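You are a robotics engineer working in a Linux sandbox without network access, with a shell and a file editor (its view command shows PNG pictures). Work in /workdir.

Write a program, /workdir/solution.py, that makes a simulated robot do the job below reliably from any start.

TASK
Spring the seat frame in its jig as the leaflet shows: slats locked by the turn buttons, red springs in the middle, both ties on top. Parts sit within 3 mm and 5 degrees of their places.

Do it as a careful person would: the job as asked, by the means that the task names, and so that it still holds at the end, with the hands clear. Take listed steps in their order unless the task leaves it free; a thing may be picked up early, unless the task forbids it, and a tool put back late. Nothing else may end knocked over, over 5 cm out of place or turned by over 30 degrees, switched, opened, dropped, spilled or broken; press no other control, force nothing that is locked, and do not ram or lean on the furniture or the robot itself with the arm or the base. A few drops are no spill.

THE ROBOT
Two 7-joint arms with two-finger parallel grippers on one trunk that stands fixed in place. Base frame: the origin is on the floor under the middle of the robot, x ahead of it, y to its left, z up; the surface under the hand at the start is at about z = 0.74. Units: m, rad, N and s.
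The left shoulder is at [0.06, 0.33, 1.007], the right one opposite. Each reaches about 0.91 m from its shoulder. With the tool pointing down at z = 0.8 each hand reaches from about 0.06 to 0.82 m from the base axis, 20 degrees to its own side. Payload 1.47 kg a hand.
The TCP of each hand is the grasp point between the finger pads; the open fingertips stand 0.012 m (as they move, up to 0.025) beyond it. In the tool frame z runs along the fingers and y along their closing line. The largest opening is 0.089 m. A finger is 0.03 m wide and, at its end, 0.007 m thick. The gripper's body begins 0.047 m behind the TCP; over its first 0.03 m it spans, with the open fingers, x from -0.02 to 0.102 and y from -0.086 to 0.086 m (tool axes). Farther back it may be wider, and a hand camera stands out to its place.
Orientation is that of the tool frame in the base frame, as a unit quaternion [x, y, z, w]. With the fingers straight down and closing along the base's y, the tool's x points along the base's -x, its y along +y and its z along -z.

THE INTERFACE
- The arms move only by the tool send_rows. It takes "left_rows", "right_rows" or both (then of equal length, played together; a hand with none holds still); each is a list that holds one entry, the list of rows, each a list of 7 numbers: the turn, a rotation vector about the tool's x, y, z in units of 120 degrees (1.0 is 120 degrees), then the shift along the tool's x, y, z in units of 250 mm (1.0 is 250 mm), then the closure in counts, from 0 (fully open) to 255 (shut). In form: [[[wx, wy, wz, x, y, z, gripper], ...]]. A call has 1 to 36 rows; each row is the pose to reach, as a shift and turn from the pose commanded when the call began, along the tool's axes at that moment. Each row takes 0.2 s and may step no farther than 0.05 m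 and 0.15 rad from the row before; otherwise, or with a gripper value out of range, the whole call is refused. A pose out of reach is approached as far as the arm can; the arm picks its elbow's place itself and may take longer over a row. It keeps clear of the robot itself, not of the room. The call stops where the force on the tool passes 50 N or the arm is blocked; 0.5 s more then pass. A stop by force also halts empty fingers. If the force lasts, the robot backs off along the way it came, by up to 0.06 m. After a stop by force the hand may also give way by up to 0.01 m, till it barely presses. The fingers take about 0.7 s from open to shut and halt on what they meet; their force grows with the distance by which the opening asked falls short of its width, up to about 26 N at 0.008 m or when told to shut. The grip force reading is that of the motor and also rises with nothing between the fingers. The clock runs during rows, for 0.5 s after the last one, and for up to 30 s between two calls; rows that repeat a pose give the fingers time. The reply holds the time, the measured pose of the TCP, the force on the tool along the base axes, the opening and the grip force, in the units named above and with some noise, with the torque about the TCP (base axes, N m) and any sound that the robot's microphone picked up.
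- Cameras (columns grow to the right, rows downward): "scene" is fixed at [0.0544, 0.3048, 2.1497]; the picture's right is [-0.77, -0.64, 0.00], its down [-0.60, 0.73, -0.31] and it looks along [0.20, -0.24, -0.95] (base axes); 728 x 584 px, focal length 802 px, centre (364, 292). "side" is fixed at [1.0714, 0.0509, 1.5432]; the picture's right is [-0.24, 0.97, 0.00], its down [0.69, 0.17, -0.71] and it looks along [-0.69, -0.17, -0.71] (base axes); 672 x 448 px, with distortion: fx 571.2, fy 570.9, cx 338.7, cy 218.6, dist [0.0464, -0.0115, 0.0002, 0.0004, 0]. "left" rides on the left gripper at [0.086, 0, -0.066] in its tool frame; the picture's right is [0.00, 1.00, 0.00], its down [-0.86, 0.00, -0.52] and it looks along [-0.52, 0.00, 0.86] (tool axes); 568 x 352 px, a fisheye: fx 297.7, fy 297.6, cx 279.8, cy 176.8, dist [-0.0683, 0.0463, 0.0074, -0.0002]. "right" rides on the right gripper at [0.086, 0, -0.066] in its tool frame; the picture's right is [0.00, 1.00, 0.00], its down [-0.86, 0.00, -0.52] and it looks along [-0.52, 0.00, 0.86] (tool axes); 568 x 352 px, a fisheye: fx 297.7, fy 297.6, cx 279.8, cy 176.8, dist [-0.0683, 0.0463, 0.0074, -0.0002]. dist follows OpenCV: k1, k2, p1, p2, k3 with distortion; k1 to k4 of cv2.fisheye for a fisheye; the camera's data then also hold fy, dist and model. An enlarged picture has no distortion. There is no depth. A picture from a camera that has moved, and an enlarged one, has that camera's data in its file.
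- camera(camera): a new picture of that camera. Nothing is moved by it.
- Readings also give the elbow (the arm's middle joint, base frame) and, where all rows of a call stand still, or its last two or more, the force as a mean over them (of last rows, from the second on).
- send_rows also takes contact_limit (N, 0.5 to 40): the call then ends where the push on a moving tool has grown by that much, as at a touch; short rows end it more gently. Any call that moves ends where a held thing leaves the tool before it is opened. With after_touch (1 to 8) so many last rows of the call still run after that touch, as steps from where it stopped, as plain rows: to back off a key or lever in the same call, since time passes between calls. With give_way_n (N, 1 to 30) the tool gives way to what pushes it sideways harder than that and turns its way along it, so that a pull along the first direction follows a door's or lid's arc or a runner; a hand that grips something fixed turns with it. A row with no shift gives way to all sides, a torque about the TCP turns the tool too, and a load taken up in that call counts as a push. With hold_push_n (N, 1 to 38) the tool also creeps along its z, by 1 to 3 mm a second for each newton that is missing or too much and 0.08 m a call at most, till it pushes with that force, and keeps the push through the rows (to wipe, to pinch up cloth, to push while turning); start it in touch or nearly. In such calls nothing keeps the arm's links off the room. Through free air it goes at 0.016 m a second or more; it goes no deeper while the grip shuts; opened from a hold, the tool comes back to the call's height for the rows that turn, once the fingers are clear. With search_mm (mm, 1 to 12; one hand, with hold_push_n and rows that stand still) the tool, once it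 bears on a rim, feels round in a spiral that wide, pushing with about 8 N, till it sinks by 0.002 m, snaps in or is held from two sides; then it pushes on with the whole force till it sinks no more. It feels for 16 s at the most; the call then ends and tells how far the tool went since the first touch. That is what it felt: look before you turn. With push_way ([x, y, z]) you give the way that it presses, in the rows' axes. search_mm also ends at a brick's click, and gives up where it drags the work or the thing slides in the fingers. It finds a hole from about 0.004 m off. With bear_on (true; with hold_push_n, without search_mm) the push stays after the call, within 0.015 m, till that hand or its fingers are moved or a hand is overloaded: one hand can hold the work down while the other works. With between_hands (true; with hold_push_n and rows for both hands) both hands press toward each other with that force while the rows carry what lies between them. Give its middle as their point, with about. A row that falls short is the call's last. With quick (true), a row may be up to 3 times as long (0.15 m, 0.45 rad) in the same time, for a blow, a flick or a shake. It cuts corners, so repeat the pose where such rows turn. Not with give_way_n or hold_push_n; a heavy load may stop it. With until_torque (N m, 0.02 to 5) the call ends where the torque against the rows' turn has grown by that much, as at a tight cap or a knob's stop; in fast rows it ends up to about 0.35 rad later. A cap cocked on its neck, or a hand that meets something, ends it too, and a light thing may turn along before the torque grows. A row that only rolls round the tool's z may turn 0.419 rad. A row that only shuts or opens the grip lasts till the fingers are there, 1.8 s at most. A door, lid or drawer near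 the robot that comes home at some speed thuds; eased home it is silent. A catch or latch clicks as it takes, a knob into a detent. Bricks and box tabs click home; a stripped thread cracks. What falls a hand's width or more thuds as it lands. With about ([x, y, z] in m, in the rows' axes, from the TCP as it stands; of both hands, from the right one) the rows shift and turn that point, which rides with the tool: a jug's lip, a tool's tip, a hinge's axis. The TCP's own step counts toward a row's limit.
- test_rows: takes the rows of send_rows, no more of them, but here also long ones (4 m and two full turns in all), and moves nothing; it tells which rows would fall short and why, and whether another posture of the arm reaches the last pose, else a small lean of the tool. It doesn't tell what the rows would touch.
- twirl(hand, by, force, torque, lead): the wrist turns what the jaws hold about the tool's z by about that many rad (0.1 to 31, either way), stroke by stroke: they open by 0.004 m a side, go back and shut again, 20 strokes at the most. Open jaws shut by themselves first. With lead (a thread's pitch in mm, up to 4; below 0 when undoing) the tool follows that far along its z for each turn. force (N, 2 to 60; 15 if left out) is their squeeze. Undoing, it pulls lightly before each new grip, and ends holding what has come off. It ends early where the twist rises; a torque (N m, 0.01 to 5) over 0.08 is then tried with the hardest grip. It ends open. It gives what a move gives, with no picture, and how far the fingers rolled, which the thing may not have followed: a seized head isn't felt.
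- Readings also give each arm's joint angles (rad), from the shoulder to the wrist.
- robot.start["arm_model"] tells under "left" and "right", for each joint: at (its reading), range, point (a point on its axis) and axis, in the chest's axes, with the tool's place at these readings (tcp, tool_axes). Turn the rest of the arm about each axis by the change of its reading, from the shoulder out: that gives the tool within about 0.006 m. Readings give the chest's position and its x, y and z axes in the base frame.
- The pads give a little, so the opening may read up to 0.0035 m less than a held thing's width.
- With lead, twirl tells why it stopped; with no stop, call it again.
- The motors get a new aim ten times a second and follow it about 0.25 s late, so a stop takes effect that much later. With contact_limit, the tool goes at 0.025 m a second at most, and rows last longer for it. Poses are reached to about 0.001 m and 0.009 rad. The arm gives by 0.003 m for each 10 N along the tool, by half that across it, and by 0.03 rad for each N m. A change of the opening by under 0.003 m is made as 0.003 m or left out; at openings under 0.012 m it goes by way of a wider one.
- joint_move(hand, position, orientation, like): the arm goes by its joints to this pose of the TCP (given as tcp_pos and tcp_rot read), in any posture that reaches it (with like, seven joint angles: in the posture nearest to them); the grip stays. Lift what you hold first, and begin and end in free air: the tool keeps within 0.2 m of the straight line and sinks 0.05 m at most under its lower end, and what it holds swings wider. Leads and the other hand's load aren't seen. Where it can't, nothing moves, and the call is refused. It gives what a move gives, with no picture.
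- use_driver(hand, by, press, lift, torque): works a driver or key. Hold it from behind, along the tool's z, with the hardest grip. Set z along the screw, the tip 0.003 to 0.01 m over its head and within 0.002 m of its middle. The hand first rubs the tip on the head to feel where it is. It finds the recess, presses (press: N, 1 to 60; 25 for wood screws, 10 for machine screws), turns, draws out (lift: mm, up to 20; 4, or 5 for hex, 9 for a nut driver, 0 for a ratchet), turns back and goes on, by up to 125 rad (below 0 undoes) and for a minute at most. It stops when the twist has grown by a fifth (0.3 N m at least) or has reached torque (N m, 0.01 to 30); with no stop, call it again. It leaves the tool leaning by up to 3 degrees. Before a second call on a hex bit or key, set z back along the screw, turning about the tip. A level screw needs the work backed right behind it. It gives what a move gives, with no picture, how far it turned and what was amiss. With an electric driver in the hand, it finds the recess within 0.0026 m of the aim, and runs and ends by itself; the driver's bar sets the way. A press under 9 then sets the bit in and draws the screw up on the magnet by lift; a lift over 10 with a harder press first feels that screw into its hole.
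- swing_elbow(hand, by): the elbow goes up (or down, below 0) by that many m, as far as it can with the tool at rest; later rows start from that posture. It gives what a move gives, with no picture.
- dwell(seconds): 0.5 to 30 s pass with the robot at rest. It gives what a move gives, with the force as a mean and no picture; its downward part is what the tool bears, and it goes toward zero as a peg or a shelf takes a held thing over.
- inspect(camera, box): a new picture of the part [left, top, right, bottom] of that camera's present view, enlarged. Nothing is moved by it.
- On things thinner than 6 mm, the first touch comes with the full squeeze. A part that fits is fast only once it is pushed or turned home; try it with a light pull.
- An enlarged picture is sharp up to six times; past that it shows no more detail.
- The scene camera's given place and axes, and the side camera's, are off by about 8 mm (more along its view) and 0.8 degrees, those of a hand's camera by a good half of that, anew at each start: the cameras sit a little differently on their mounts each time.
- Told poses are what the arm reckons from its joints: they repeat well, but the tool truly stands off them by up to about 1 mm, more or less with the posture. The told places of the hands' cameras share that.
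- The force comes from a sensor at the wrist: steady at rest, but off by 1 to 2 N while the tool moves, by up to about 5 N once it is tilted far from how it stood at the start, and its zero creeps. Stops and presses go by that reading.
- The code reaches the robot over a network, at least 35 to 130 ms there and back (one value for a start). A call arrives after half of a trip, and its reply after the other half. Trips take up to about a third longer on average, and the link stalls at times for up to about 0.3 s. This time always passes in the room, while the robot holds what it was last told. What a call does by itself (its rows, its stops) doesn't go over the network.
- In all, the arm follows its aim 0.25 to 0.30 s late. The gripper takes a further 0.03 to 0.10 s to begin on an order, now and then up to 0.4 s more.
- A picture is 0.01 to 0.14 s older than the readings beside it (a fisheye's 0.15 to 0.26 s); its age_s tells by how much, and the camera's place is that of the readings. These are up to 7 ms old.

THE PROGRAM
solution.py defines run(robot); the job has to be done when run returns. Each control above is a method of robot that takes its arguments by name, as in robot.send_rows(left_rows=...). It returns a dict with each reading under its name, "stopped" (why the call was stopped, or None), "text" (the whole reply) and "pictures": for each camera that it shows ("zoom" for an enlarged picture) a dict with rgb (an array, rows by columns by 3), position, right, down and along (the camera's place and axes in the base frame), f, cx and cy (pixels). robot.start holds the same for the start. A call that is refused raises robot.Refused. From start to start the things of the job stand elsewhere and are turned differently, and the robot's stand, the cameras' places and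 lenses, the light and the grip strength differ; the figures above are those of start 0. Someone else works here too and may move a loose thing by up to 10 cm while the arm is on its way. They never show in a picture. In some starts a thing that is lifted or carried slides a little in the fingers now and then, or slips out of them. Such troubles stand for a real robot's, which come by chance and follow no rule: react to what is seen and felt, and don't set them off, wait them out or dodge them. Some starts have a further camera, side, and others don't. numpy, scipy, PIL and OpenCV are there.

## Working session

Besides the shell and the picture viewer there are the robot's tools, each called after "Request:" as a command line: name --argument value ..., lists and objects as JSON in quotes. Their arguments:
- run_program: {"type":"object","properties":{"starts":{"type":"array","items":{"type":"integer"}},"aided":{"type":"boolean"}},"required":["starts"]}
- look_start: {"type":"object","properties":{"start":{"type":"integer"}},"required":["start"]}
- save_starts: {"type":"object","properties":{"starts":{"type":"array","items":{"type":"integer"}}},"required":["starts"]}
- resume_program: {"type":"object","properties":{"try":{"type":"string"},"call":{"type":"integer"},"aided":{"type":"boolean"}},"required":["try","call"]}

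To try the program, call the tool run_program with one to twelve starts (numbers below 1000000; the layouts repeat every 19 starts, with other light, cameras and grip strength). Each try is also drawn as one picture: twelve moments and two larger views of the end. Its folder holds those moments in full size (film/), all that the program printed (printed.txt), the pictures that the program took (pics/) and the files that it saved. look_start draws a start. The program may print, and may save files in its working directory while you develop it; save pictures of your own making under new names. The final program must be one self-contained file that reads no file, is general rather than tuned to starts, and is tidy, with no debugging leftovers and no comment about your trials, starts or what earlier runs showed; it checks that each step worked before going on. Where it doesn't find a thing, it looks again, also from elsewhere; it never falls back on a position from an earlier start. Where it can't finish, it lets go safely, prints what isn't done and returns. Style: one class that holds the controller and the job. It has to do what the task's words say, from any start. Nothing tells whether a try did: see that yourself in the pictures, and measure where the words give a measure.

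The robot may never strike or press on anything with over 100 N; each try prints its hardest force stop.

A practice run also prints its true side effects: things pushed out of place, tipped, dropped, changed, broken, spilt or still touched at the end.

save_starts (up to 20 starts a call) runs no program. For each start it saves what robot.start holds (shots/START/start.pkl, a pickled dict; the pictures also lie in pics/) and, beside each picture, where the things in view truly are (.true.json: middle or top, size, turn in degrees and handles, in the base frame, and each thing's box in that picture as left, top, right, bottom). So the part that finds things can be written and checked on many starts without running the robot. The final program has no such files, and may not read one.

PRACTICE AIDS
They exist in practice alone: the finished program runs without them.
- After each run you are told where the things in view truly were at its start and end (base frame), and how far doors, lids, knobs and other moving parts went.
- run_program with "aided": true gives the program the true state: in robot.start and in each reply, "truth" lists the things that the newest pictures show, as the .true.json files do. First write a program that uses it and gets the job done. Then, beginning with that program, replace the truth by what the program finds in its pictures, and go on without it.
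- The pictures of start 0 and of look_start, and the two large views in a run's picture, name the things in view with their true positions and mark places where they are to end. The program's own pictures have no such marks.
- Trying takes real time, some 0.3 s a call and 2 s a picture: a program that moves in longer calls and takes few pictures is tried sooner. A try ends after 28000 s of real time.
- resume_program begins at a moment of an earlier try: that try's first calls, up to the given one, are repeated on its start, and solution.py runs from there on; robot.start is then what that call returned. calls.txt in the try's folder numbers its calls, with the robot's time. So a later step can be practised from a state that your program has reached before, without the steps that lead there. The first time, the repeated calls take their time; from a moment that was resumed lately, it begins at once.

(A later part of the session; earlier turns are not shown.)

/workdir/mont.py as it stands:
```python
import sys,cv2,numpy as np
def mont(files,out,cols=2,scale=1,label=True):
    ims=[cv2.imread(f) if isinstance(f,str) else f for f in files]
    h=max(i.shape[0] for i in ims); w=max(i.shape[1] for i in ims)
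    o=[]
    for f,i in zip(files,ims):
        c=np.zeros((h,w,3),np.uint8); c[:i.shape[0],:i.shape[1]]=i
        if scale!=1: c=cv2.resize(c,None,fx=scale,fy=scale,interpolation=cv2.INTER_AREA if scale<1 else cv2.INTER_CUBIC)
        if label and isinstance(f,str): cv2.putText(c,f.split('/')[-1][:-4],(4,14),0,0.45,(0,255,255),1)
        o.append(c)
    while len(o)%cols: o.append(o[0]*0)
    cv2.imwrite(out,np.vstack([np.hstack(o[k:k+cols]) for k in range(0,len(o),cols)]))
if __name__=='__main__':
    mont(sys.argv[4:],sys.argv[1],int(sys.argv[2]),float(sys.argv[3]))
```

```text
truly, at the end (base frame, m): steel spring slat middle [0.345, 0.035, 0.766], turned 0.0 degrees; steel spring slat middle [0.345, -0.195, 0.766], turned 0.0 degrees; steel spring slat middle [0.51, -0.305, 0.766], turned -90.0 degrees; steel spring slat middle [0.51, -0.385, 0.766], turned -90.0 degrees; blue coil spring middle [0.405, 0.145, 0.789], turned -90.0 degrees; blue coil spring middle [0.447, 0.23, 0.789], turned -50.0 degrees; red coil spring middle [0.365, 0.23, 0.789], turned -10.0 degrees; red coil spring middle [0.478, 0.145, 0.789], turned 30.0 degrees; red coil spring middle [0.551, 0.145, 0.789], turned 70.0 degrees; red coil spring middle [0.611, 0.23, 0.789], turned 110.0 degrees; blue coil spring middle [0.529, 0.23, 0.789], turned 150.0 degrees; blue coil spring middle [0.624, 0.145, 0.789], turned -170.0 degrees; spring tie middle [0.5, 0.316, 0.763], turned 0.0 degrees; spring tie middle [0.488, -0.541, 0.757], turned -178.0 degrees; yellow air stapler magazine slide middle [0.365, 0.818, 0.762], slid to 0.0 (shut 0.0, open 0.11); yellow air stapler hose coupler middle [0.256, 0.882, 0.762], turned -82.0 degrees
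truly, parts that move: front right turn button turns from 0 (shut) to 90 (open) degrees: -0 at the start, -0 to -0 on the way, -0 at the end; front left turn button turns from 0 (shut) to 90 (open) degrees: -0 at the start, -0 to -0 on the way, -0 at the end; yellow air stapler magazine slide slides from 0 (shut) to 110 (open) mm: 0 at the start, 0 to 0 on the way, 0 at the end; back left turn button turns from 0 (shut) to 90 (open) degrees: -0 at the start, -0 to -0 on the way, -0 at the end; back right turn button turns from 0 (shut) to 90 (open) degrees: -0 at the start, -0 to -0 on the way, -0 at the end
, 0.01] w 0.0889 0.1 None []
right t 26.6 p [ 0.515  -0.0792  0.9499] err mm [ 0.   0.8 -0.1] mrad [1.7 1.  0. ] F [-0.2, 0.0, 0.0] M [0.0, -0.02, 0.0] w 0.0889 0.0 None []
right t 28.6 p [ 0.3446 -0.1941  0.8497] err mm [-0.4  0.9 -0.3] mrad [ 4.2 -1.4  2.8] F [0.2, 0.2, 0.2] M [-0.03, 0.04, 0.0] w 0.046 0.1 None []
right t 32.0 p [ 0.511  -0.3846  0.8495] err mm [ 1.   0.4 -0.5] mrad [-2.  4. -0.] F [0.3, 0.2, 0.2] M [-0.03, 0.05, 0.0] w 0.046 0.0 None []
right t 33.7 p [ 0.4885 -0.5408  0.8694] err mm [ 0.5  0.2 -0.6] mrad [-0.1  4.  -0.9] F [0.3, 0.0, 0.0] M [0.0, 0.05, 0.0] w 0.0348 0.1 None []
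right t 37.2 p [ 0.4886 -0.5404  0.8694] err mm [ 0.6  0.6 -0.6] mrad [-2.8 -0.  -1. ] F [0.2, 0.0, 0.0] M [-0.01, 0.03, 0.0] w 0.0889 0.1 None []
right t 40.0 p [ 0.2003 -0.6201  1.0793] err mm [ 0.3 -0.1 -0.7] mrad [ 5.6 -0.5 -4. ] F [0.2, 0.2, 0.2] M [-0.03, 0.03, 0.0] w 0.0889 0.0 None []
left t 44.9 p [ 0.5142 -0.0802  1.    ] err mm [-0.8 -0.2  0. ] mrad [ 1.4 -1.4  2.8] F [-0.7, -0.7, 0.1] M [0.11, -0.1, -0.01] w 0.0889 0.0 None []
left t 48.1 p [ 0.5144 -0.0799  0.9145] err mm [-0.6  0.1 -0.5] mrad [-0.1  2.   0.8] F [-0.2, -0.6, -0.1] M [0.1, -0.02, 0.01] w 0.0889 0.2 None []
left t 51.4 p [ 0.5149 -0.0799  0.9145] err mm [-0.1  0.1 -0.5] mrad [-1.4  1.4  0. ] F [-0.1, -0.6, 0.1] M [0.09, -0.02, 0.0] w 0.0889 0.0 None []
left t 54.9 p [ 0.5147 -0.0804  0.9145] err mm [-0.3 -0.4 -0.5] mrad [ 0.  2. -2.] F [-0.3, -0.2, 0.2] M [0.04, -0.05, 0.0] w 0.0889 0.0 None []
left t 56.8 p [ 0.4744 -0.0797  0.8951] err mm [-0.6  0.3  0.1] mrad [-1.9  3.6 -0.5] F [0.8, 0.2, 0.2] M [-0.02, 0.11, -0.02] w 0.0889 0.0 None []
left t 59.4 p [ 0.5147 -0.08    0.9496] err mm [-0.3 -0.  -0.4] mrad [ 1.7 -1.  -1.8] F [-0.2, -0.3, 0.1] M [0.04, -0.03, 0.0] w 0.0889 0.1 None []
left t 62.4 p [0.364  0.2302 0.8752] err mm [-1.   0.2  0.2] mrad [-1.2 -2.6 -2.1] F [-0.1, -0.7, 0.0] M [0.11, -0.02, 0.0] w 0.0699 0.1 None []
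left t 64.7 p [0.4772 0.1452 0.874 ] err mm [-0.8  0.2 -1. ] mrad [-1.4  1.4  2.8] F [-0.7, -0.1, 0.0] M [0.02, -0.09, 0.0] w 0.0699 0.1 None []
left t 68.2 p [0.5292 0.2308 0.8751] err mm [0.2 0.8 0.1] mrad [0. 2. 4.] F [-0.4, -0.6, 0.2] M [0.1, -0.06, 0.01] w 0.0699 0.0 None []
left t 69.6 p [0.4993 0.3169 0.8748] err mm [-0.7  0.9 -0.2] mrad [-2.  2.  2.] F [-0.1, -0.7, 0.0] M [0.1, -0.03, -0.01] w 0.0699 0.0 None []
left t 72.9 p [0.1999 0.6201 1.0805] err mm [-0.1  0.1  0.5] mrad [ 4.3 -1.  -0.4] F [0.0, -0.7, -0.2] M [0.11, 0.0, 0.0] w 0.0889 0.1 None []

start 10: the program ran to its end; ended at 69 s after 44 calls; force stops 0; side effects: none; picture: runs/008_start10/film.png
truly, at the start (base frame, m): steel spring slat middle [0.395, 0.185, 0.766], turned 0.0 degrees; steel spring slat middle [0.395, -0.045, 0.766], turned 0.0 degrees; steel spring slat middle [0.56, -0.155, 0.766], turned -90.0 degrees; steel spring slat middle [0.56, -0.235, 0.766], turned -90.0 degrees; blue coil spring middle [0.455, 0.295, 0.789], turned -90.0 degrees; blue coil spring middle [0.497, 0.38, 0.789], turned -50.0 degrees; red coil spring middle [0.415, 0.38, 0.789], turned -10.0 degrees; red coil spring middle [0.528, 0.295, 0.789], turned 30.0 degrees; red coil spring middle [0.601, 0.295, 0.789], turned 70.0 degrees; red coil spring middle [0.661, 0.38, 0.789], turned 110.0 degrees; blue coil spring middle [0.579, 0.38, 0.789], turned 150.0 degrees; blue coil spring middle [0.674, 0.295, 0.789], turned -170.0 degrees; spring tie middle [0.55, 0.466, 0.763], turned 0.0 degrees; spring tie middle [0.55, -0.32, 0.763], turned 0.0 degrees; front right turn button middle [0.474, 0.008, 0.791], turned to -0.0 degrees (shut 0.0, open 90.0); front left turn button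 middle [0.474, 0.132, 0.791], turned to -0.0 degrees (shut 0.0, open 90.0)
truly, at the end (base frame, m): steel spring slat middle [0.395, 0.185, 0.766], turned 0.0 degrees; steel spring slat middle [0.395, -0.045, 0.766], turned 0.0 degrees; steel spring slat middle [0.56, -0.155, 0.766], turned -90.0 degrees; steel spring slat middle [0.56, -0.235, 0.766], turned -90.0 degrees; blue coil spring middle [0.455, 0.295, 0.789], turned -90.0 degrees; blue coil spring middle [0.497, 0.38, 0.789], turned -50.0 degrees; red coil spring middle [0.415, 0.38, 0.789], turned -10.0 degrees; red coil spring middle [0.528, 0.295, 0.789], turned 30.0 degrees; red coil spring middle [0.601, 0.295, 0.789], turned 70.0 degrees; red coil spring middle [0.661, 0.38, 0.789], turned 110.0 degrees; blue coil spring middle [0.579, 0.38, 0.789], turned 150.0 degrees; blue coil spring middle [0.674, 0.295, 0.789], turned -170.0 degrees; spring tie middle [0.55, 0.466, 0.763], turned 0.0 degrees; spring tie middle [0.55, -0.32, 0.763], turned 0.0 degrees; tape measure middle [0.975, 0.364, 0.773], turned -59.0 degrees; back left turn button middle [0.656, 0.132, 0.791], turned to -0.0 degrees (shut 0.0, open 90.0)
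truly, parts that move: front right turn button turns from 0 (shut) to 90 (open) degrees: -0 at the start, -0 to -0 on the way, -0 at the end; front left turn button turns from 0 (shut) to 90 (open) degrees: -0 at the start, -0 to -0 on the way, -0 at the end; back left turn button turns from 0 (shut) to 90 (open) degrees: -0 at the start, -0 to -0 on the way, -0 at the end; back right turn button turns from 0 (shut) to 90 (open) degrees: -0 at the start, -0 to -0 on the way, -0 at the end
ght t 31.0 p [ 0.3948 -0.0448  0.8496] err mm [-0.2  0.2 -0.4] mrad [-2.8 -2.8 -5.7] F [-0.2, 0.8, 0.3] M [-0.13, -0.03, 0.0] w 0.0463 0.2 None []
right t 34.6 p [ 0.5596 -0.2353  0.8499] err mm [-0.4 -0.3 -0.1] mrad [-2. -2. -0.] F [-0.5, 0.2, 0.0] M [-0.02, -0.07, 0.01] w 0.0463 0.0 None []
right t 36.2 p [ 0.5495 -0.3201  0.8703] err mm [-0.5 -0.1  0.3] mrad [-2. -2. -0.] F [0.2, 0.2, 0.2] M [-0.02, 0.03, 0.0] w 0.0344 0.1 None []
right t 39.9 p [ 0.5502 -0.3194  0.8699] err mm [ 0.2  0.6 -0.1] mrad [-0.   2.8 -2.8] F [-0.3, 0.2, -0.3] M [-0.02, -0.05, 0.01] w 0.0883 0.1 None []
right t 43.5 p [ 0.1991 -0.6201  1.0803] err mm [-0.9 -0.1  0.3] mrad [ 1.  -4.3  0.4] F [0.3, -0.2, -0.1] M [0.03, 0.04, 0.0] w 0.0883 0.0 None []
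left t 45.8 p [0.3532 0.3895 1.0467] err mm [-211.8  319.5   46.7] mrad [  1.4   4.2 103.2] F [-0.1, -0.2, -0.1] M [0.03, -0.01, 0.0] w 0.0888 0.0 None []
left t 49.0 p [0.3526 0.3896 0.9613] err mm [-212.4  319.6   46.3] mrad [ -4.   -0.2 103.1] F [0.2, -0.3, -0.1] M [0.05, 0.03, 0.0] w 0.0888 0.1 None []
left t 52.0 p [0.3532 0.3899 0.962 ] err mm [-211.8  319.9   47. ] mrad [  -2.8    0.  -128.8] F [0.2, -0.2, -0.1] M [0.02, 0.03, 0.0] w 0.0888 0.1 None []
left t 53.0 p [0.352  0.3904 0.9632] err mm [-213.   320.4   48.2] mrad [   -2.3    -4.5 -1699.6] F [0.2, -0.2, -0.2] M [0.02, 0.03, 0.0] w 0.0888 0.1 None []
left t 55.0 p [0.3571 0.4305 0.943 ] err mm [-167.9  360.5   48. ] mrad [   -8.8    -7.2 -1698.5] F [0.4, 0.6, -1.0] M [-0.15, 0.05, -0.02] w 0.0888 0.0 None []
left t 57.9 p [0.352  0.3903 0.9977] err mm [-213.   320.3   47.7] mrad [-3.1000e+00 -8.0000e-01 -1.6937e+03] F [0.1, -0.2, -0.2] M [0.03, 0.01, 0.0] w 0.0888 0.1 None []
left t 60.9 p [0.6779 0.4999 0.9218] err mm [262.9 119.9  46.8] mrad [   -3.5    -3.7 -1698.7] F [-0.2, -0.3, -0.4] M [0.04, 0.01, 0.01] w 0.07 0.1 None []
left t 63.4 p [0.58   0.3991 0.9228] err mm [ 52.  104.1  47.8] mrad [-1.6000e+00 -1.6000e+00 -1.6949e+03] F [0.1, -0.3, -0.2] M [0.04, 0.01, -0.01] w 0.07 0.0 None []
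left t 65.8 p [0.6214 0.3658 0.9224] err mm [ 42.4 -14.2  47.4] mrad [   -5.2    -2.6 -2437.4] F [0.3, -0.3, 0.1] M [0.03, 0.03, -0.01] w 0.07 0.0 None []
left t 66.8 p [0.6231 0.365  0.9218] err mm [  73.1 -101.    46.8] mrad [   -5.2    -2.6 -2437.4] F [0.0, -0.3, 0.0] M [0.04, 0.0, 0.0] w 0.07 0.1 None []
left t 68.7 p [0.7376 0.3989 0.9867] err mm [ 537.6 -221.1  -93.3] mrad [-1.7000e+00  1.4000e+00 -1.4847e+03] F [-0.1, -0.2, -0.1] M [0.03, -0.02, 0.01] w 0.0888 0.0 None []

start 14: the program ran to its end; ended at 76 s after 44 calls; force stops 0; side effects: none; picture: runs/008_start14/film.png
truly, at the start (base frame, m): steel spring slat middle [0.445, 0.085, 0.766], turned 0.0 degrees; steel spring slat middle [0.445, -0.145, 0.766], turned 0.0 degrees; steel spring slat middle [0.61, -0.255, 0.766], turned -90.0 degrees; steel spring slat middle [0.61, -0.335, 0.766], turned -90.0 degrees; blue coil spring middle [0.505, 0.195, 0.789], turned -90.0 degrees; blue coil spring middle [0.547, 0.28, 0.789], turned -50.0 degrees; red coil spring middle [0.465, 0.28, 0.789], turned -10.0 degrees; red coil spring middle [0.578, 0.195, 0.789], turned 30.0 degrees; red coil spring middle [0.651, 0.195, 0.789], turned 70.0 degrees; red coil spring middle [0.711, 0.28, 0.789], turned 110.0 degrees; blue coil spring middle [0.629, 0.28, 0.789], turned 150.0 degrees; blue coil spring middle [0.724, 0.195, 0.789], turned -170.0 degrees; spring tie middle [0.6, 0.366, 0.763], turned 0.0 degrees; spring tie middle [0.581, -0.492, 0.752], turned 0.0 degrees; front right turn button middle [0.524, -0.092, 0.791], turned to 0.0 degrees (shut 0.0, open 90.0); front left turn button middle [0.524, 0.032, 0.791], turned to 0.0 degrees (shut 0.0, open 90.0)
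truly, at the end (base frame, m): steel spring slat middle [0.445, 0.085, 0.766], turned 0.0 degrees; steel spring slat middle [0.445, -0.145, 0.766], turned 0.0 degrees; steel spring slat middle [0.61, -0.255, 0.766], turned -90.0 degrees; steel spring slat middle [0.61, -0.335, 0.766], turned -90.0 degrees; blue coil spring middle [0.505, 0.195, 0.789], turned -90.0 degrees; blue coil spring middle [0.547, 0.28, 0.789], turned -50.0 degrees; red coil spring middle [0.465, 0.28, 0.789], turned -10.0 degrees; red coil spring middle [0.578, 0.195, 0.789], turned 30.0 degrees; red coil spring middle [0.651, 0.195, 0.789], turned 70.0 degrees; red coil spring middle [0.711, 0.28, 0.789], turned 110.0 degrees; blue coil spring middle [0.629, 0.28, 0.789], turned 150.0 degrees; blue coil spring middle [0.724, 0.195, 0.789], turned -170.0 degrees; spring tie middle [0.6, 0.366, 0.763], turned 0.0 degrees; spring tie middle [0.581, -0.492, 0.752], turned 0.0 degrees
truly, parts that move: front right turn button turns from 0 (shut) to 90 (open) degrees: 0 at the start, 0 to 0 on the way, 0 at the end; front left turn button turns from 0 (shut) to 90 (open) degrees: 0 at the start, 0 to 0 on the way, 0 at the end; back left turn button turns from 0 (shut) to 90 (open) degrees: 0 at the start, 0 to 0 on the way, 0 at the end; back right turn button turns from 0 (shut) to 90 (open) degrees: 0 at the start, 0 to 0 on the way, 0 at the end
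, 0.04] w 0.0888 0.0 None []
right t 27.6 p [ 0.6148 -0.0299  0.9494] err mm [-0.2  0.1 -0.6] mrad [-3.7  2.5 -2.7] F [0.1, -0.1, -0.2] M [0.02, 0.02, -0.01] w 0.0888 0.1 None []
right t 29.6 p [ 0.4451 -0.145   0.8496] err mm [ 0.1  0.  -0.4] mrad [ 4.2 -4.2 -0. ] F [0.2, 0.4, -0.1] M [-0.06, 0.03, 0.0] w 0.046 0.1 None []
right t 33.2 p [ 0.6098 -0.3358  0.8501] err mm [-0.2 -0.8  0.1] mrad [ 4.  2. -0.] F [0.2, 0.0, 0.1] M [-0.01, 0.04, 0.0] w 0.046 0.1 None []
right t 35.1 p [ 0.5801 -0.4921  0.8698] err mm [-0.9 -0.1 -0.2] mrad [2. 0. 2.] F [0.2, 0.3, 0.0] M [-0.05, 0.04, -0.01] w 0.0352 0.0 None []
right t 38.7 p [ 0.5805 -0.4925  0.8701] err mm [-0.5 -0.5  0.1] mrad [-4.2 -1.4 -2.8] F [0.3, 0.1, -0.1] M [-0.02, 0.04, 0.0] w 0.0888 0.0 None []
right t 42.0 p [ 0.1986 -0.6199  1.0799] err mm [-1.4  0.1 -0.1] mrad [ 1.3 -1.5  6. ] F [0.2, 0.2, -0.2] M [-0.04, 0.04, 0.0] w 0.0888 0.1 None []
left t 46.9 p [ 0.6148 -0.0297  0.9988] err mm [-0.2  0.3 -1.2] mrad [ 1.4 -1.4  0. ] F [-0.1, 0.3, 0.0] M [-0.05, -0.02, 0.0] w 0.0888 0.1 None []
left t 50.1 p [ 0.6147 -0.0302  0.9143] err mm [-0.3 -0.2 -0.7] mrad [1.8 4.1 0.8] F [-0.1, 0.2, 0.3] M [-0.02, -0.02, 0.01] w 0.0888 0.0 None []
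left t 53.5 p [ 0.6151 -0.03    0.9151] err mm [0.1 0.  0.1] mrad [1.4 1.4 0. ] F [-0.3, -0.2, -0.1] M [0.02, -0.05, 0.0] w 0.0888 0.2 None []
left t 57.0 p [ 0.6152 -0.0301  0.9151] err mm [ 0.2 -0.1  0.1] mrad [-2.  0. -4.] F [0.0, -0.1, 0.1] M [0.02, -0.01, 0.01] w 0.0888 0.0 None []
left t 59.1 p [ 0.5746 -0.0299  0.8948] err mm [-0.4  0.1 -0.2] mrad [ 1.9 -0.3  0.5] F [0.4, -0.8, 0.6] M [0.1, 0.1, 0.07] w 0.0888 0.0 None []
left t 61.8 p [ 0.6151 -0.03    0.9495] err mm [ 0.1  0.  -0.5] mrad [ 2.5 -3.7 -0. ] F [-0.3, 0.1, 0.1] M [0.0, -0.06, 0.0] w 0.0888 0.0 None []
left t 64.9 p [0.4645 0.2803 0.8746] err mm [-0.5  0.3 -0.4] mrad [-3.1 -3.2 -2.1] F [-0.3, -0.2, -0.1] M [0.01, -0.04, 0.01] w 0.0699 0.2 None []
left t 67.2 p [0.5785 0.1949 0.8747] err mm [ 0.5 -0.1 -0.3] mrad [ 0.   2.8 -2.8] F [-0.4, 0.2, 0.3] M [-0.02, -0.07, -0.01] w 0.0699 0.1 None []
left t 70.8 p [0.6287 0.2808 0.8749] err mm [-0.3  0.8 -0.1] mrad [0. 4. 0.] F [-0.3, 0.1, 0.5] M [-0.02, -0.06, 0.0] w 0.0699 0.0 None []
left t 72.4 p [0.5996 0.3666 0.8752] err mm [-0.4  0.6  0.2] mrad [-2.  4.  0.] F [-0.1, -0.1, 0.2] M [0.0, -0.03, 0.0] w 0.0699 0.1 None []
left t 75.9 p [0.2004 0.6206 1.0793] err mm [ 0.4  0.6 -0.7] mrad [ 0.5 -5.6 -0.4] F [-0.2, 0.2, 0.3] M [-0.04, -0.05, 0.0] w 0.0888 0.1 None []

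start 17: the program ran to its end; ended at 66 s after 44 calls; force stops 0; side effects: none; picture: runs/008_start17/film.png
truly, at the start (base frame, m): steel spring slat middle [0.345, 0.135, 0.766], turned 0.0 degrees; steel spring slat middle [0.345, -0.095, 0.766], turned 0.0 degrees; steel spring slat middle [0.51, -0.205, 0.766], turned -90.0 degrees; steel spring slat middle [0.51, -0.285, 0.766], turned -90.0 degrees; blue coil spring middle [0.405, 0.245, 0.789], turned -90.0 degrees; blue coil spring middle [0.447, 0.33, 0.789], turned -50.0 degrees; red coil spring middle [0.365, 0.33, 0.789], turned -10.0 degrees; red coil spring middle [0.478, 0.245, 0.789], turned 30.0 degrees; red coil spring middle [0.551, 0.245, 0.789], turned 70.0 degrees; red coil spring middle [0.611, 0.33, 0.789], turned 110.0 degrees; blue coil spring middle [0.529, 0.33, 0.789], turned 150.0 degrees; blue coil spring middle [0.624, 0.245, 0.789], turned -170.0 degrees; spring tie middle [0.5, 0.416, 0.763], turned 0.0 degrees; spring tie middle [0.5, -0.37, 0.763], turned 0.0 degrees; front right turn button middle [0.424, -0.042, 0.791], turned to -0.0 degrees (shut 0.0, open 90.0); front left turn button middle [0.424, 0.082, 0.791], turned to -0.0 degrees (shut 0.0, open 90.0)
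truly, at the end (base frame, m): steel spring slat middle [0.345, 0.135, 0.766], turned 0.0 degrees; steel spring slat middle [0.345, -0.095, 0.766], turned 0.0 degrees; steel spring slat middle [0.51, -0.205, 0.766], turned -90.0 degrees; steel spring slat middle [0.51, -0.285, 0.766], turned -90.0 degrees; blue coil spring middle [0.405, 0.245, 0.789], turned -90.0 degrees; blue coil spring middle [0.447, 0.33, 0.789], turned -50.0 degrees; red coil spring middle [0.365, 0.33, 0.789], turned -10.0 degrees; red coil spring middle [0.478, 0.245, 0.789], turned 30.0 degrees; red coil spring middle [0.551, 0.245, 0.789], turned 70.0 degrees; red coil spring middle [0.611, 0.33, 0.789], turned 110.0 degrees; blue coil spring middle [0.529, 0.33, 0.789], turned 150.0 degrees; blue coil spring middle [0.624, 0.245, 0.789], turned -170.0 degrees; spring tie middle [0.5, 0.416, 0.763], turned 0.0 degrees; spring tie middle [0.5, -0.37, 0.763], turned 0.0 degrees; tape measure middle [0.95, 0.275, 0.773], turned -104.0 degrees; pliers middle [0.943, 0.398, 0.748], turned -10.0 degrees
truly, parts that move: front right turn button turns from 0 (shut) to 90 (open) degrees: -0 at the start, -0 to -0 on the way, -0 at the end; front left turn button turns from 0 (shut) to 90 (open) degrees: -0 at the start, -0 to -0 on the way, -0 at the end; back right turn button turns from 0 (shut) to 90 (open) degrees: -0 at the start, -0 to -0 on the way, -0 at the end; back left turn button turns from 0 (shut) to 90 (open) degrees: -0 at the start, -0 to -0 on the way, -0 at the end
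3, -0.3, -0.4] M [0.03, -0.04, 0.0] w 0.0887 0.0 None []
right t 29.1 p [ 0.3447 -0.0949  0.8498] err mm [-0.3  0.1 -0.2] mrad [ 0.  -2.8 -2.8] F [0.0, -0.4, -0.2] M [0.06, 0.01, 0.0] w 0.0464 0.0 None []
right t 32.6 p [ 0.5102 -0.286   0.8495] err mm [ 0.2 -1.  -0.5] mrad [ 2.  4. -2.] F [-0.3, -0.5, -0.5] M [0.06, -0.05, 0.0] w 0.0464 0.1 None []
right t 34.1 p [ 0.4997 -0.3701  0.8702] err mm [-0.3 -0.1  0.2] mrad [ 2.  4. -0.] F [-0.1, -0.4, -0.6] M [0.06, -0.01, 0.0] w 0.0353 0.0 None []
right t 37.6 p [ 0.4998 -0.3701  0.8703] err mm [-0.2 -0.1  0.3] mrad [-2.8 -0.  -0. ] F [-0.2, -0.4, -0.4] M [0.05, -0.03, 0.0] w 0.0887 0.1 None []
right t 41.0 p [ 0.1999 -0.6201  1.0808] err mm [-0.1 -0.1  0.8] mrad [-1.3  1.5  1.7] F [-0.1, -0.2, -0.3] M [0.04, -0.02, 0.0] w 0.0887 0.1 None []
left t 43.2 p [0.3359 0.3604 1.0453] err mm [-179.1  340.4   45.3] mrad [ 2.8 -0.  99.1] F [0.2, 0.2, 0.3] M [-0.03, 0.03, 0.0] w 0.0887 0.1 None []
left t 46.4 p [0.3359 0.3607 0.9594] err mm [-179.1  340.7   44.4] mrad [-4.1  1.8 96.9] F [0.2, 0.0, 0.3] M [0.01, 0.03, 0.01] w 0.0887 0.1 None []
left t 49.3 p [0.3358 0.3625 0.9619] err mm [-179.2  342.5   46.9] mrad [   0.     2.8 -177. ] F [0.2, 0.1, 0.1] M [-0.02, 0.02, -0.01] w 0.0887 0.1 None []
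left t 50.3 p [0.3344 0.3631 0.9626] err mm [-180.6  343.1   47.6] mrad [   -9.1     0.  -1735. ] F [0.1, 0.1, 0.2] M [-0.01, 0.02, -0.01] w 0.0887 0.0 None []
left t 52.2 p [0.341  0.402  0.9428] err mm [-134.   382.    47.8] mrad [   -5.     -5.1 -1740.8] F [-0.3, -0.1, 0.2] M [0.03, -0.05, 0.03] w 0.0887 0.0 None []
left t 54.9 p [0.3346 0.3634 0.9978] err mm [-180.4  343.4   47.8] mrad [  -12.4    -3.3 -1734.5] F [0.1, 0.0, 0.1] M [-0.01, 0.02, 0.0] w 0.0887 0.0 None []
left t 58.0 p [0.6648 0.459  0.9211] err mm [299.8 129.   46.1] mrad [   -5.6    -4.5 -1738.2] F [0.1, 0.1, 0.2] M [-0.02, 0.0, 0.01] w 0.07 0.0 None []
left t 60.3 p [0.5625 0.362  0.9218] err mm [ 84.5 117.   46.8] mrad [   -8.     -8.  -1734.9] F [0.2, 0.0, 0.2] M [-0.01, 0.03, 0.0] w 0.07 0.1 None []
left t 62.6 p [0.6032 0.3256 0.9205] err mm [74.2 -4.4 45.5] mrad [  -15.7     0.  -2470.8] F [0.3, 0.0, 0.0] M [0.0, 0.04, 0.0] w 0.07 0.1 None []
left t 63.5 p [0.6035 0.3253 0.9205] err mm [103.5 -90.7  45.5] mrad [  -15.7     0.  -2470.8] F [0.1, 0.2, 0.1] M [-0.03, 0.01, 0.0] w 0.07 0.0 None []
left t 65.6 p [0.7374 0.3362 0.9948] err mm [ 537.4 -283.8  -85.2] mrad [   -9.1    -4.  -1595.1] F [-0.3, 0.1, 0.0] M [-0.03, -0.05, 0.0] w 0.0887 0.0 None []
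```

```bash
cd /workdir; python3 -c "
import pickle,numpy as np
for i in range(19):
    s=pickle.load(open(f'shots/{i}/start.pkl','rb')); print(i,s['left_joint angles'],s['right_joint angles'])
for i in (1,3,8,10):
    P=pickle.load(open(f'runs/008_start{i}/shots.pkl','rb'))
    print(i,P[0]['reading']['left_joint angles'],P[0]['reading']['right_joint angles'])
    for k in (4,5,6,12): print('   ',P[k]['cam'],P[k]['reading'][P[k]['cam']+'_joint angles'],P[k]['f'],P[k]['cx'],P[k]['cy'])
P=pickle.load(open(f'runs/008_start3/shots.pkl','rb'))
print(P[13]['reading']['text'][-900:])
"; python3 mont.py v/a.png 4 0.55 runs/008_start{0,1,3,5,7,8,10,17}/pics/003_scene.png
```

```text
0 [0.62, -0.305, -0.394, 2.159, -0.122, 1.267, -2.864] [0.649, -0.124, -0.134, 1.93, -0.017, 1.335, -2.623]
1 [1.375, -0.834, -0.822, 2.004, -0.585, 1.749, -2.51] [0.236, 0.058, 0.265, 1.833, -0.016, 1.253, -2.634]
2 [1.429, -0.517, -1.119, 2.054, -0.471, 1.354, -2.667] [0.648, -0.143, 0.066, 1.963, 0.007, 1.319, -2.431]
3 [-0.829, -0.26, -0.017, 1.939, -0.003, 1.461, 2.295] [0.782, -0.271, -0.124, 1.958, -0.033, 1.454, -2.475]
4 [-1.004, -0.634, 0.564, 2.101, 0.323, 1.595, 2.62] [0.634, -0.162, 0.065, 1.883, 0.01, 1.421, -2.445]
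5 [1.239, -0.857, -0.668, 2.189, -0.49, 1.672, -2.438] [0.541, 0.178, 0.176, 1.426, -0.031, 1.543, -2.429]
6 [-0.803, -0.298, 0.574, 2.133, 0.166, 1.265, 2.84] [0.665, -0.208, 0.01, 1.927, 0.002, 1.421, -2.466]
7 [1.07, -0.469, -0.401, 2.077, -0.178, 1.503, -2.421] [1.384, -0.586, -0.801, 2.117, -0.412, 1.466, -2.423]
8 [-1.059, -0.305, 0.723, 2.107, 0.209, 1.274, 2.719] [0.541, 0.166, 0.164, 1.44, -0.028, 1.538, -2.436]
9 [1.477, -0.7, -0.798, 2.03, -0.482, 1.635, -2.363] [0.429, 0.003, 0.072, 1.772, 0.0, 1.37, -2.639]
10 [-0.471, -0.243, 0.129, 2.091, 0.033, 1.29, 2.786] [0.75, 0.028, 0.075, 1.716, -0.002, 1.398, -2.314]
11 [1.154, -0.387, -0.653, 2.133, -0.241, 1.326, -2.546] [0.799, -0.264, -0.134, 1.997, -0.035, 1.405, -2.466]
12 [1.051, -0.539, -0.567, 2.042, -0.279, 1.567, -2.588] [0.84, -0.284, -0.176, 2.026, -0.051, 1.396, -2.464]
13 [1.307, -0.483, -1.098, 2.117, -0.447, 1.286, -2.749] [0.82, -0.148, -0.319, 2.093, -0.049, 1.189, -2.62]
14 [1.243, -0.791, -0.658, 2.107, -0.452, 1.698, -2.457] [0.447, -0.084, 0.075, 2.009, 0.007, 1.215, -2.621]
15 [1.604, -0.483, -1.18, 2.08, -0.464, 1.29, -2.532] [1.452, -0.347, -0.869, 2.033, -0.271, 1.346, -2.464]
16 [0.675, -0.318, -0.26, 2.096, -0.082, 1.354, -2.695] [1.009, -0.44, -0.353, 2.051, -0.147, 1.506, -2.443]
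17 [-1.613, -0.358, 1.223, 1.986, 0.349, 1.299, 2.634] [0.618, 0.164, 0.089, 1.503, -0.017, 1.473, -2.433]
18 [1.463, -0.723, -0.798, 2.068, -0.496, 1.618, -2.36] [0.456, -0.056, 0.093, 1.913, 0.005, 1.285, -2.595]
1 [0.419, -1.143, -0.792, 2.128, -0.749, 1.897, -1.669] [-0.48, -0.614, -0.454, 2.199, -0.258, 1.504, -2.241]
    right [0.129, 0.834, 0.745, 1.159, -0.539, 1.339, -2.236] 346.1 274.7 285.6
    right [0.265, 0.756, 0.485, 1.178, -0.339, 1.283, -0.841] 346.1 274.7 285.6
    right [0.435, 0.717, 0.202, 1.178, -0.138, 1.257, 0.627] 346.1 274.7 285.6
    left [0.721, 0.641, -0.305, 1.319, 0.192, 1.213, -2.651] 346.1 274.7 285.6
3 [-2.468, -0.977, 0.78, 2.15, 0.635, 1.758, 3.063] [0.031, -0.833, -0.73, 2.166, -0.517, 1.653, -1.951]
    right [0.33, 0.515, 0.122, 1.496, -0.072, 1.134, -2.587] 346.1 274.7 285.6
    right [0.49, 0.517, -0.087, 1.489, 0.051, 1.14, -1.176] 346.1 274.7 285.6
    right [0.696, 0.541, -0.356, 1.487, 0.201, 1.15, 0.305] 346.1 274.7 285.6
    left [-1.887, -1.721, 0.834, 2.463, 1.045, 2.131, 2.037] 346.1 274.7 285.6
8 [-2.47, -0.977, 0.78, 2.152, 0.637, 1.759, 3.063] [-0.175, -0.728, -0.637, 2.187, -0.408, 1.576, -2.075]
    right [0.166, 0.457, 0.59, 1.67, -0.281, 1.103, -2.217] 346.1 274.7 285.6
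    right [0.351, 0.412, 0.36, 1.679, -0.157, 1.079, -0.812] 346.1 274.7 285.6
    right [0.543, 0.393, 0.133, 1.681, -0.054, 1.07, 0.695] 346.1 274.7 285.6
    left [-1.766, -1.698, 0.848, 2.508, 1.021, 2.084, 2.089] 346.1 274.7 285.6
10 [-2.468, -0.979, 0.78, 2.152, 0.637, 1.758, 3.06] [0.024, -0.836, -0.726, 2.173, -0.518, 1.651, -1.948]
    right [0.398, 0.689, 0.412, 1.267, -0.272, 1.237, -2.241] 346.1 274.7 285.6
    right [0.559, 0.66, 0.166, 1.271, -0.108, 1.22, -0.841] 346.1 274.7 285.6
    right [0.73, 0.654, -0.089, 1.271, 0.059, 1.216, 0.635] 346.1 274.7 285.6
    left [-1.957, -1.74, 0.853, 2.445, 1.091, 2.152, 1.991] 346.1 274.7 285.6

left_tcp_rot: [-0.663, 0.748, -0.001, -0.001]
left_contact_force: [-0.2, 0.0, 0.0]
left_moment: [-0.01, -0.04, 0.0]
left_grip_width: 0.0889
left_finger_force: 0.1
left_joint angles: [-2.264, -2.021, 0.627, 2.41, 1.124, 2.519, 3.06]
left_elbow: [0.264, 0.1319, 0.918]
left hand out of reach, approached as far as the arm can: row 11 (row 11: joint 2, 7 at its end (1 is at the shoulder); short by 0.001 m and 0.105 rad)
right_tcp_pos: [0.2005, -0.62, 1.08]
right_tcp_rot: [0.765, 0.644, 0.0, 0.0]
right_contact_force: [0.0, -0.1, -0.2]
right_moment: [0.0, -0.01, 0.0]
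right_grip_width: 0.0889
right_finger_force: 0.1
right_joint angles: [-0.335, -0.656, -0.546, 2.192, -0.325, 1.532, -2.171]
right_elbow: [-0.0838, -0.309, 1.266]
left joints allow a turn about the tool's z of: [6.283, 0.0]
chest position: [0.0002, -0.0, 1.0072]
chest axes: [[1.0, 0.0, 0.0], [0.0, 1.0, 0.0001], [0.0, -0.0001, 1.0]][ WARN:0@0.008] global loadsave.cpp:275 findDecoder imread_('runs/008_start0/pics/003_scene.png'): can't open/read file: check file path/integrity
[ WARN:0@0.008] global loadsave.cpp:275 findDecoder imread_('runs/008_start1/pics/003_scene.png'): can't open/read file: check file path/integrity
[ WARN:0@0.008] global loadsave.cpp:275 findDecoder imread_('runs/008_start3/pics/003_scene.png'): can't open/read file: check file path/integrity
[ WARN:0@0.008] global loadsave.cpp:275 findDecoder imread_('runs/008_start5/pics/003_scene.png'): can't open/read file: check file path/integrity
[ WARN:0@0.008] global loadsave.cpp:275 findDecoder imread_('runs/008_start7/pics/003_scene.png'): can't open/read file: check file path/integrity
[ WARN:0@0.008] global loadsave.cpp:275 findDecoder imread_('runs/008_start8/pics/003_scene.png'): can't open/read file: check file path/integrity
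[ WARN:0@0.008] global loadsave.cpp:275 findDecoder imread_('runs/008_start10/pics/003_scene.png'): can't open/read file: check file path/integrity
[ WARN:0@0.008] global loadsave.cpp:275 findDecoder imread_('runs/008_start17/pics/003_scene.png'): can't open/read file: check file path/integrity
Traceback (most recent call last):
  File "/workdir/mont.py", line 14, in <module>
    mont(sys.argv[4:],sys.argv[1],int(sys.argv[2]),float(sys.argv[3]))
    ~~~~^^^^^^^^^^^^^^^^^^^^^^^^^^^^^^^^^^^^^^^^^^^^^^^^^^^^^^^^^^^^^^
  File "/workdir/mont.py", line 4, in mont
    h=max(i.shape[0] for i in ims); w=max(i.shape[1] for i in ims)
  File "/workdir/mont.py", line 4, in <genexpr>
    h=max(i.shape[0] for i in ims); w=max(i.shape[1] for i in ims)
          ^^^^^^^
AttributeError: 'NoneType' object has no attribute 'shape'
```

View /workdir/v/a.png

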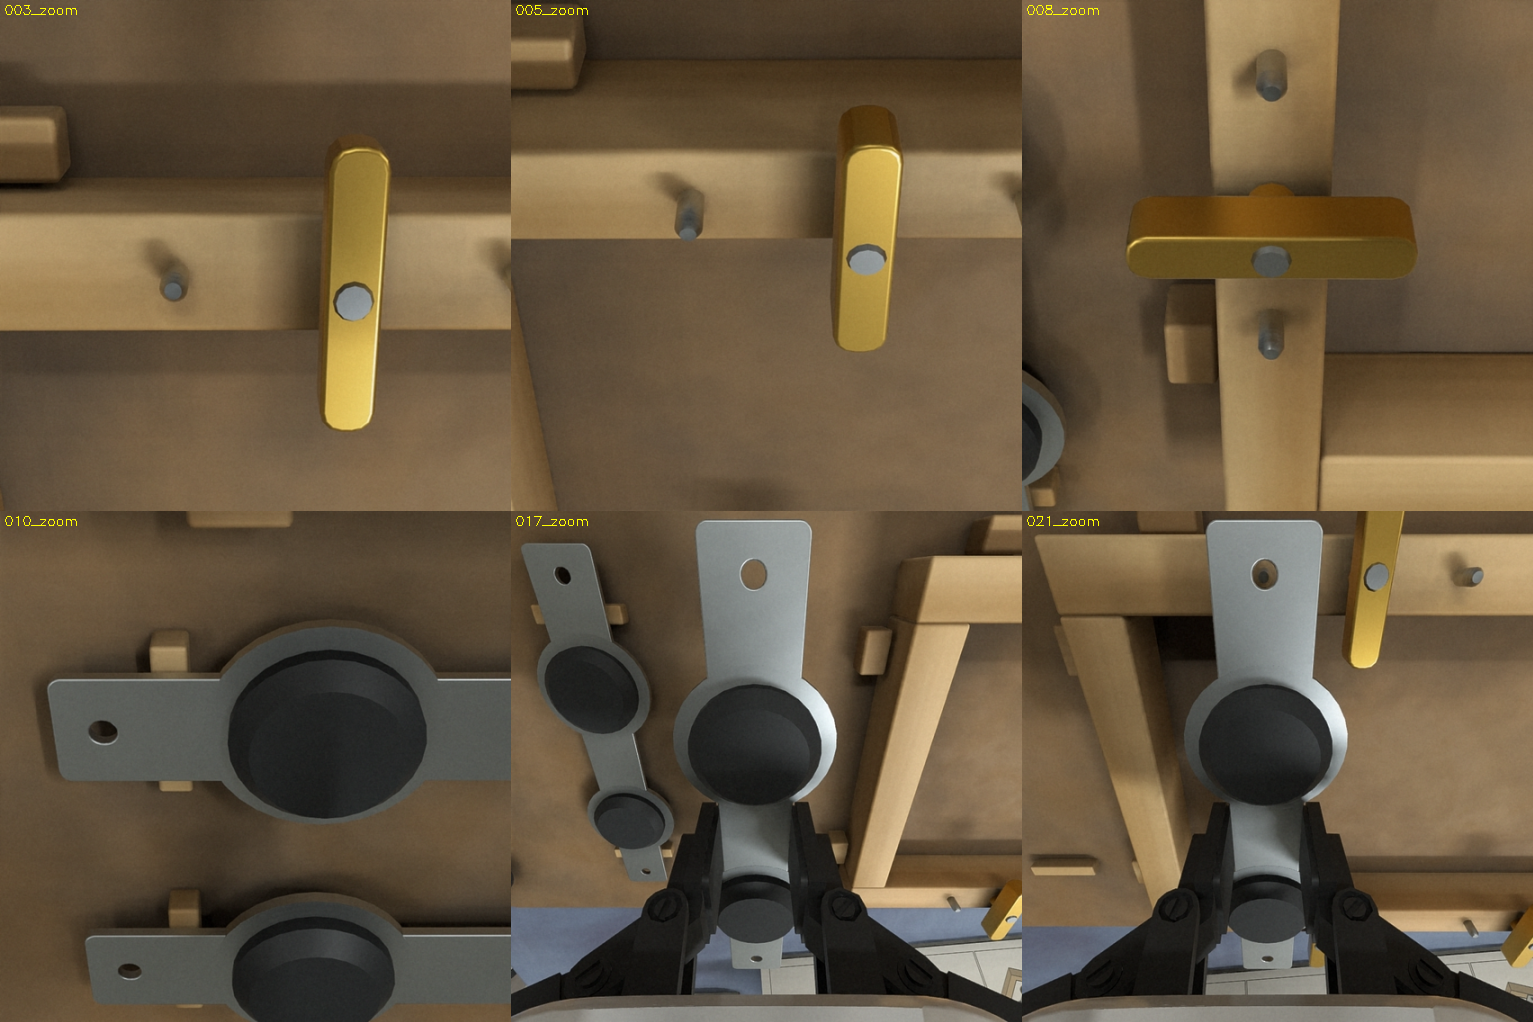

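```bash
cd /workdir; python3 mont.py v/a.png 4 0.55 runs/008_start{0,1,3,5,7,8,10,17}/pics/00[1-9]_scene.png
```

```text
(no output)
```

View /workdir/v/a.png

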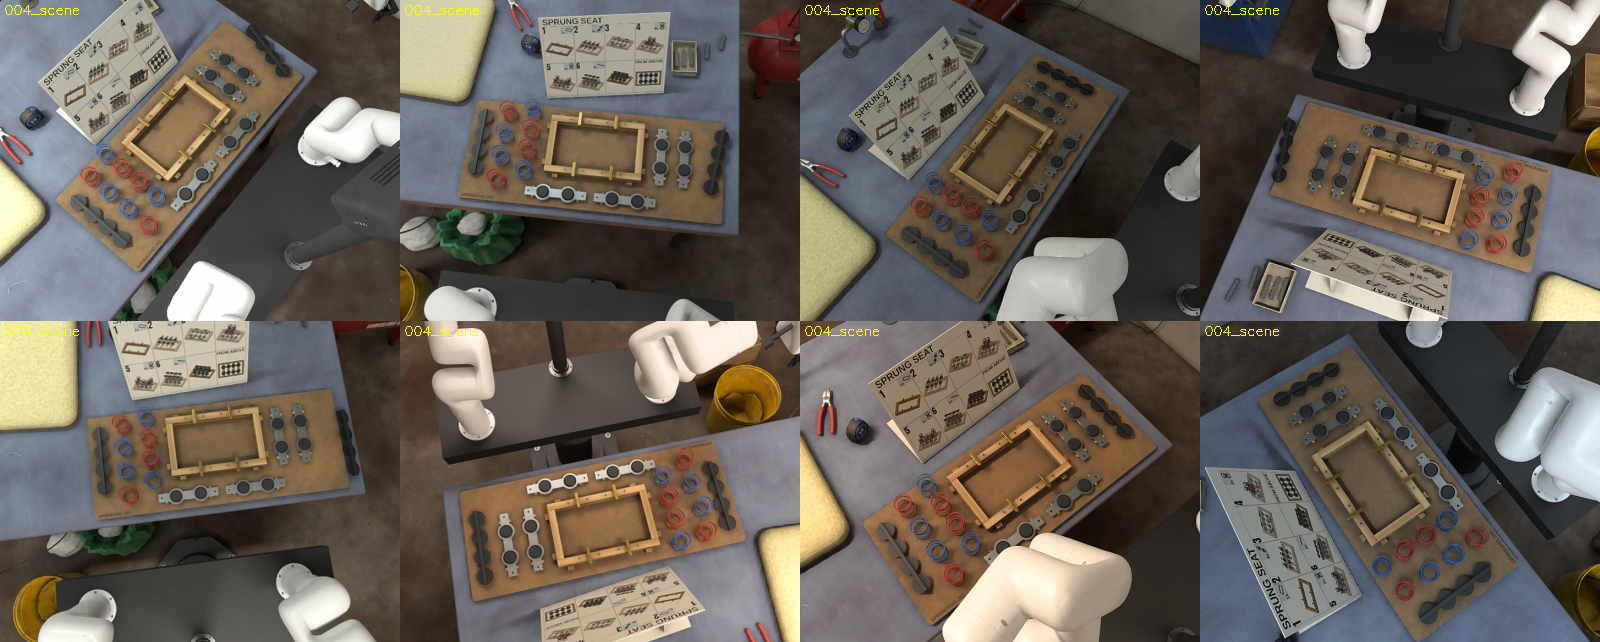

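```bash
cd /workdir; cat > dev/m1.py <<'E'
import pickle,numpy as np,cv2
P=pickle.load(open('runs/008_start9/shots.pkl','rb'))
def rect(p,z,x0,x1,y0,y1,s):
    X,Y=np.meshgrid(np.arange(x1,x0,-s),np.arange(y1,y0,-s),indexing='ij')
    d=np.stack([X,Y,X*0+z],-1)-p['position']; w=d@p['along']
    return cv2.remap(p['rgb'],np.float32(p['cx']-.5+p['f']*(d@p['right'])/w),np.float32(p['cy']-.5+p['f']*(d@p['down'])/w),cv2.INTER_CUBIC)
F=P[0]['F']; p=P[2]
im=rect(p,0.782,F[0]-.22,F[0]+.16,F[1]-.2,F[1]+.2,0.0004)[:,:,::-1].copy()
for k in range(0,1000,25):
    cv2.line(im,(k,0),(k,6 if k%125 else 14),(0,255,255),1); cv2.line(im,(0,k),(6 if k%125 else 14,k),(0,255,255),1)
cv2.imwrite('v/a.png',cv2.convertScaleAbs(im,alpha=1.2))
E
python3 dev/m1.py
```

```text
(no output)
```

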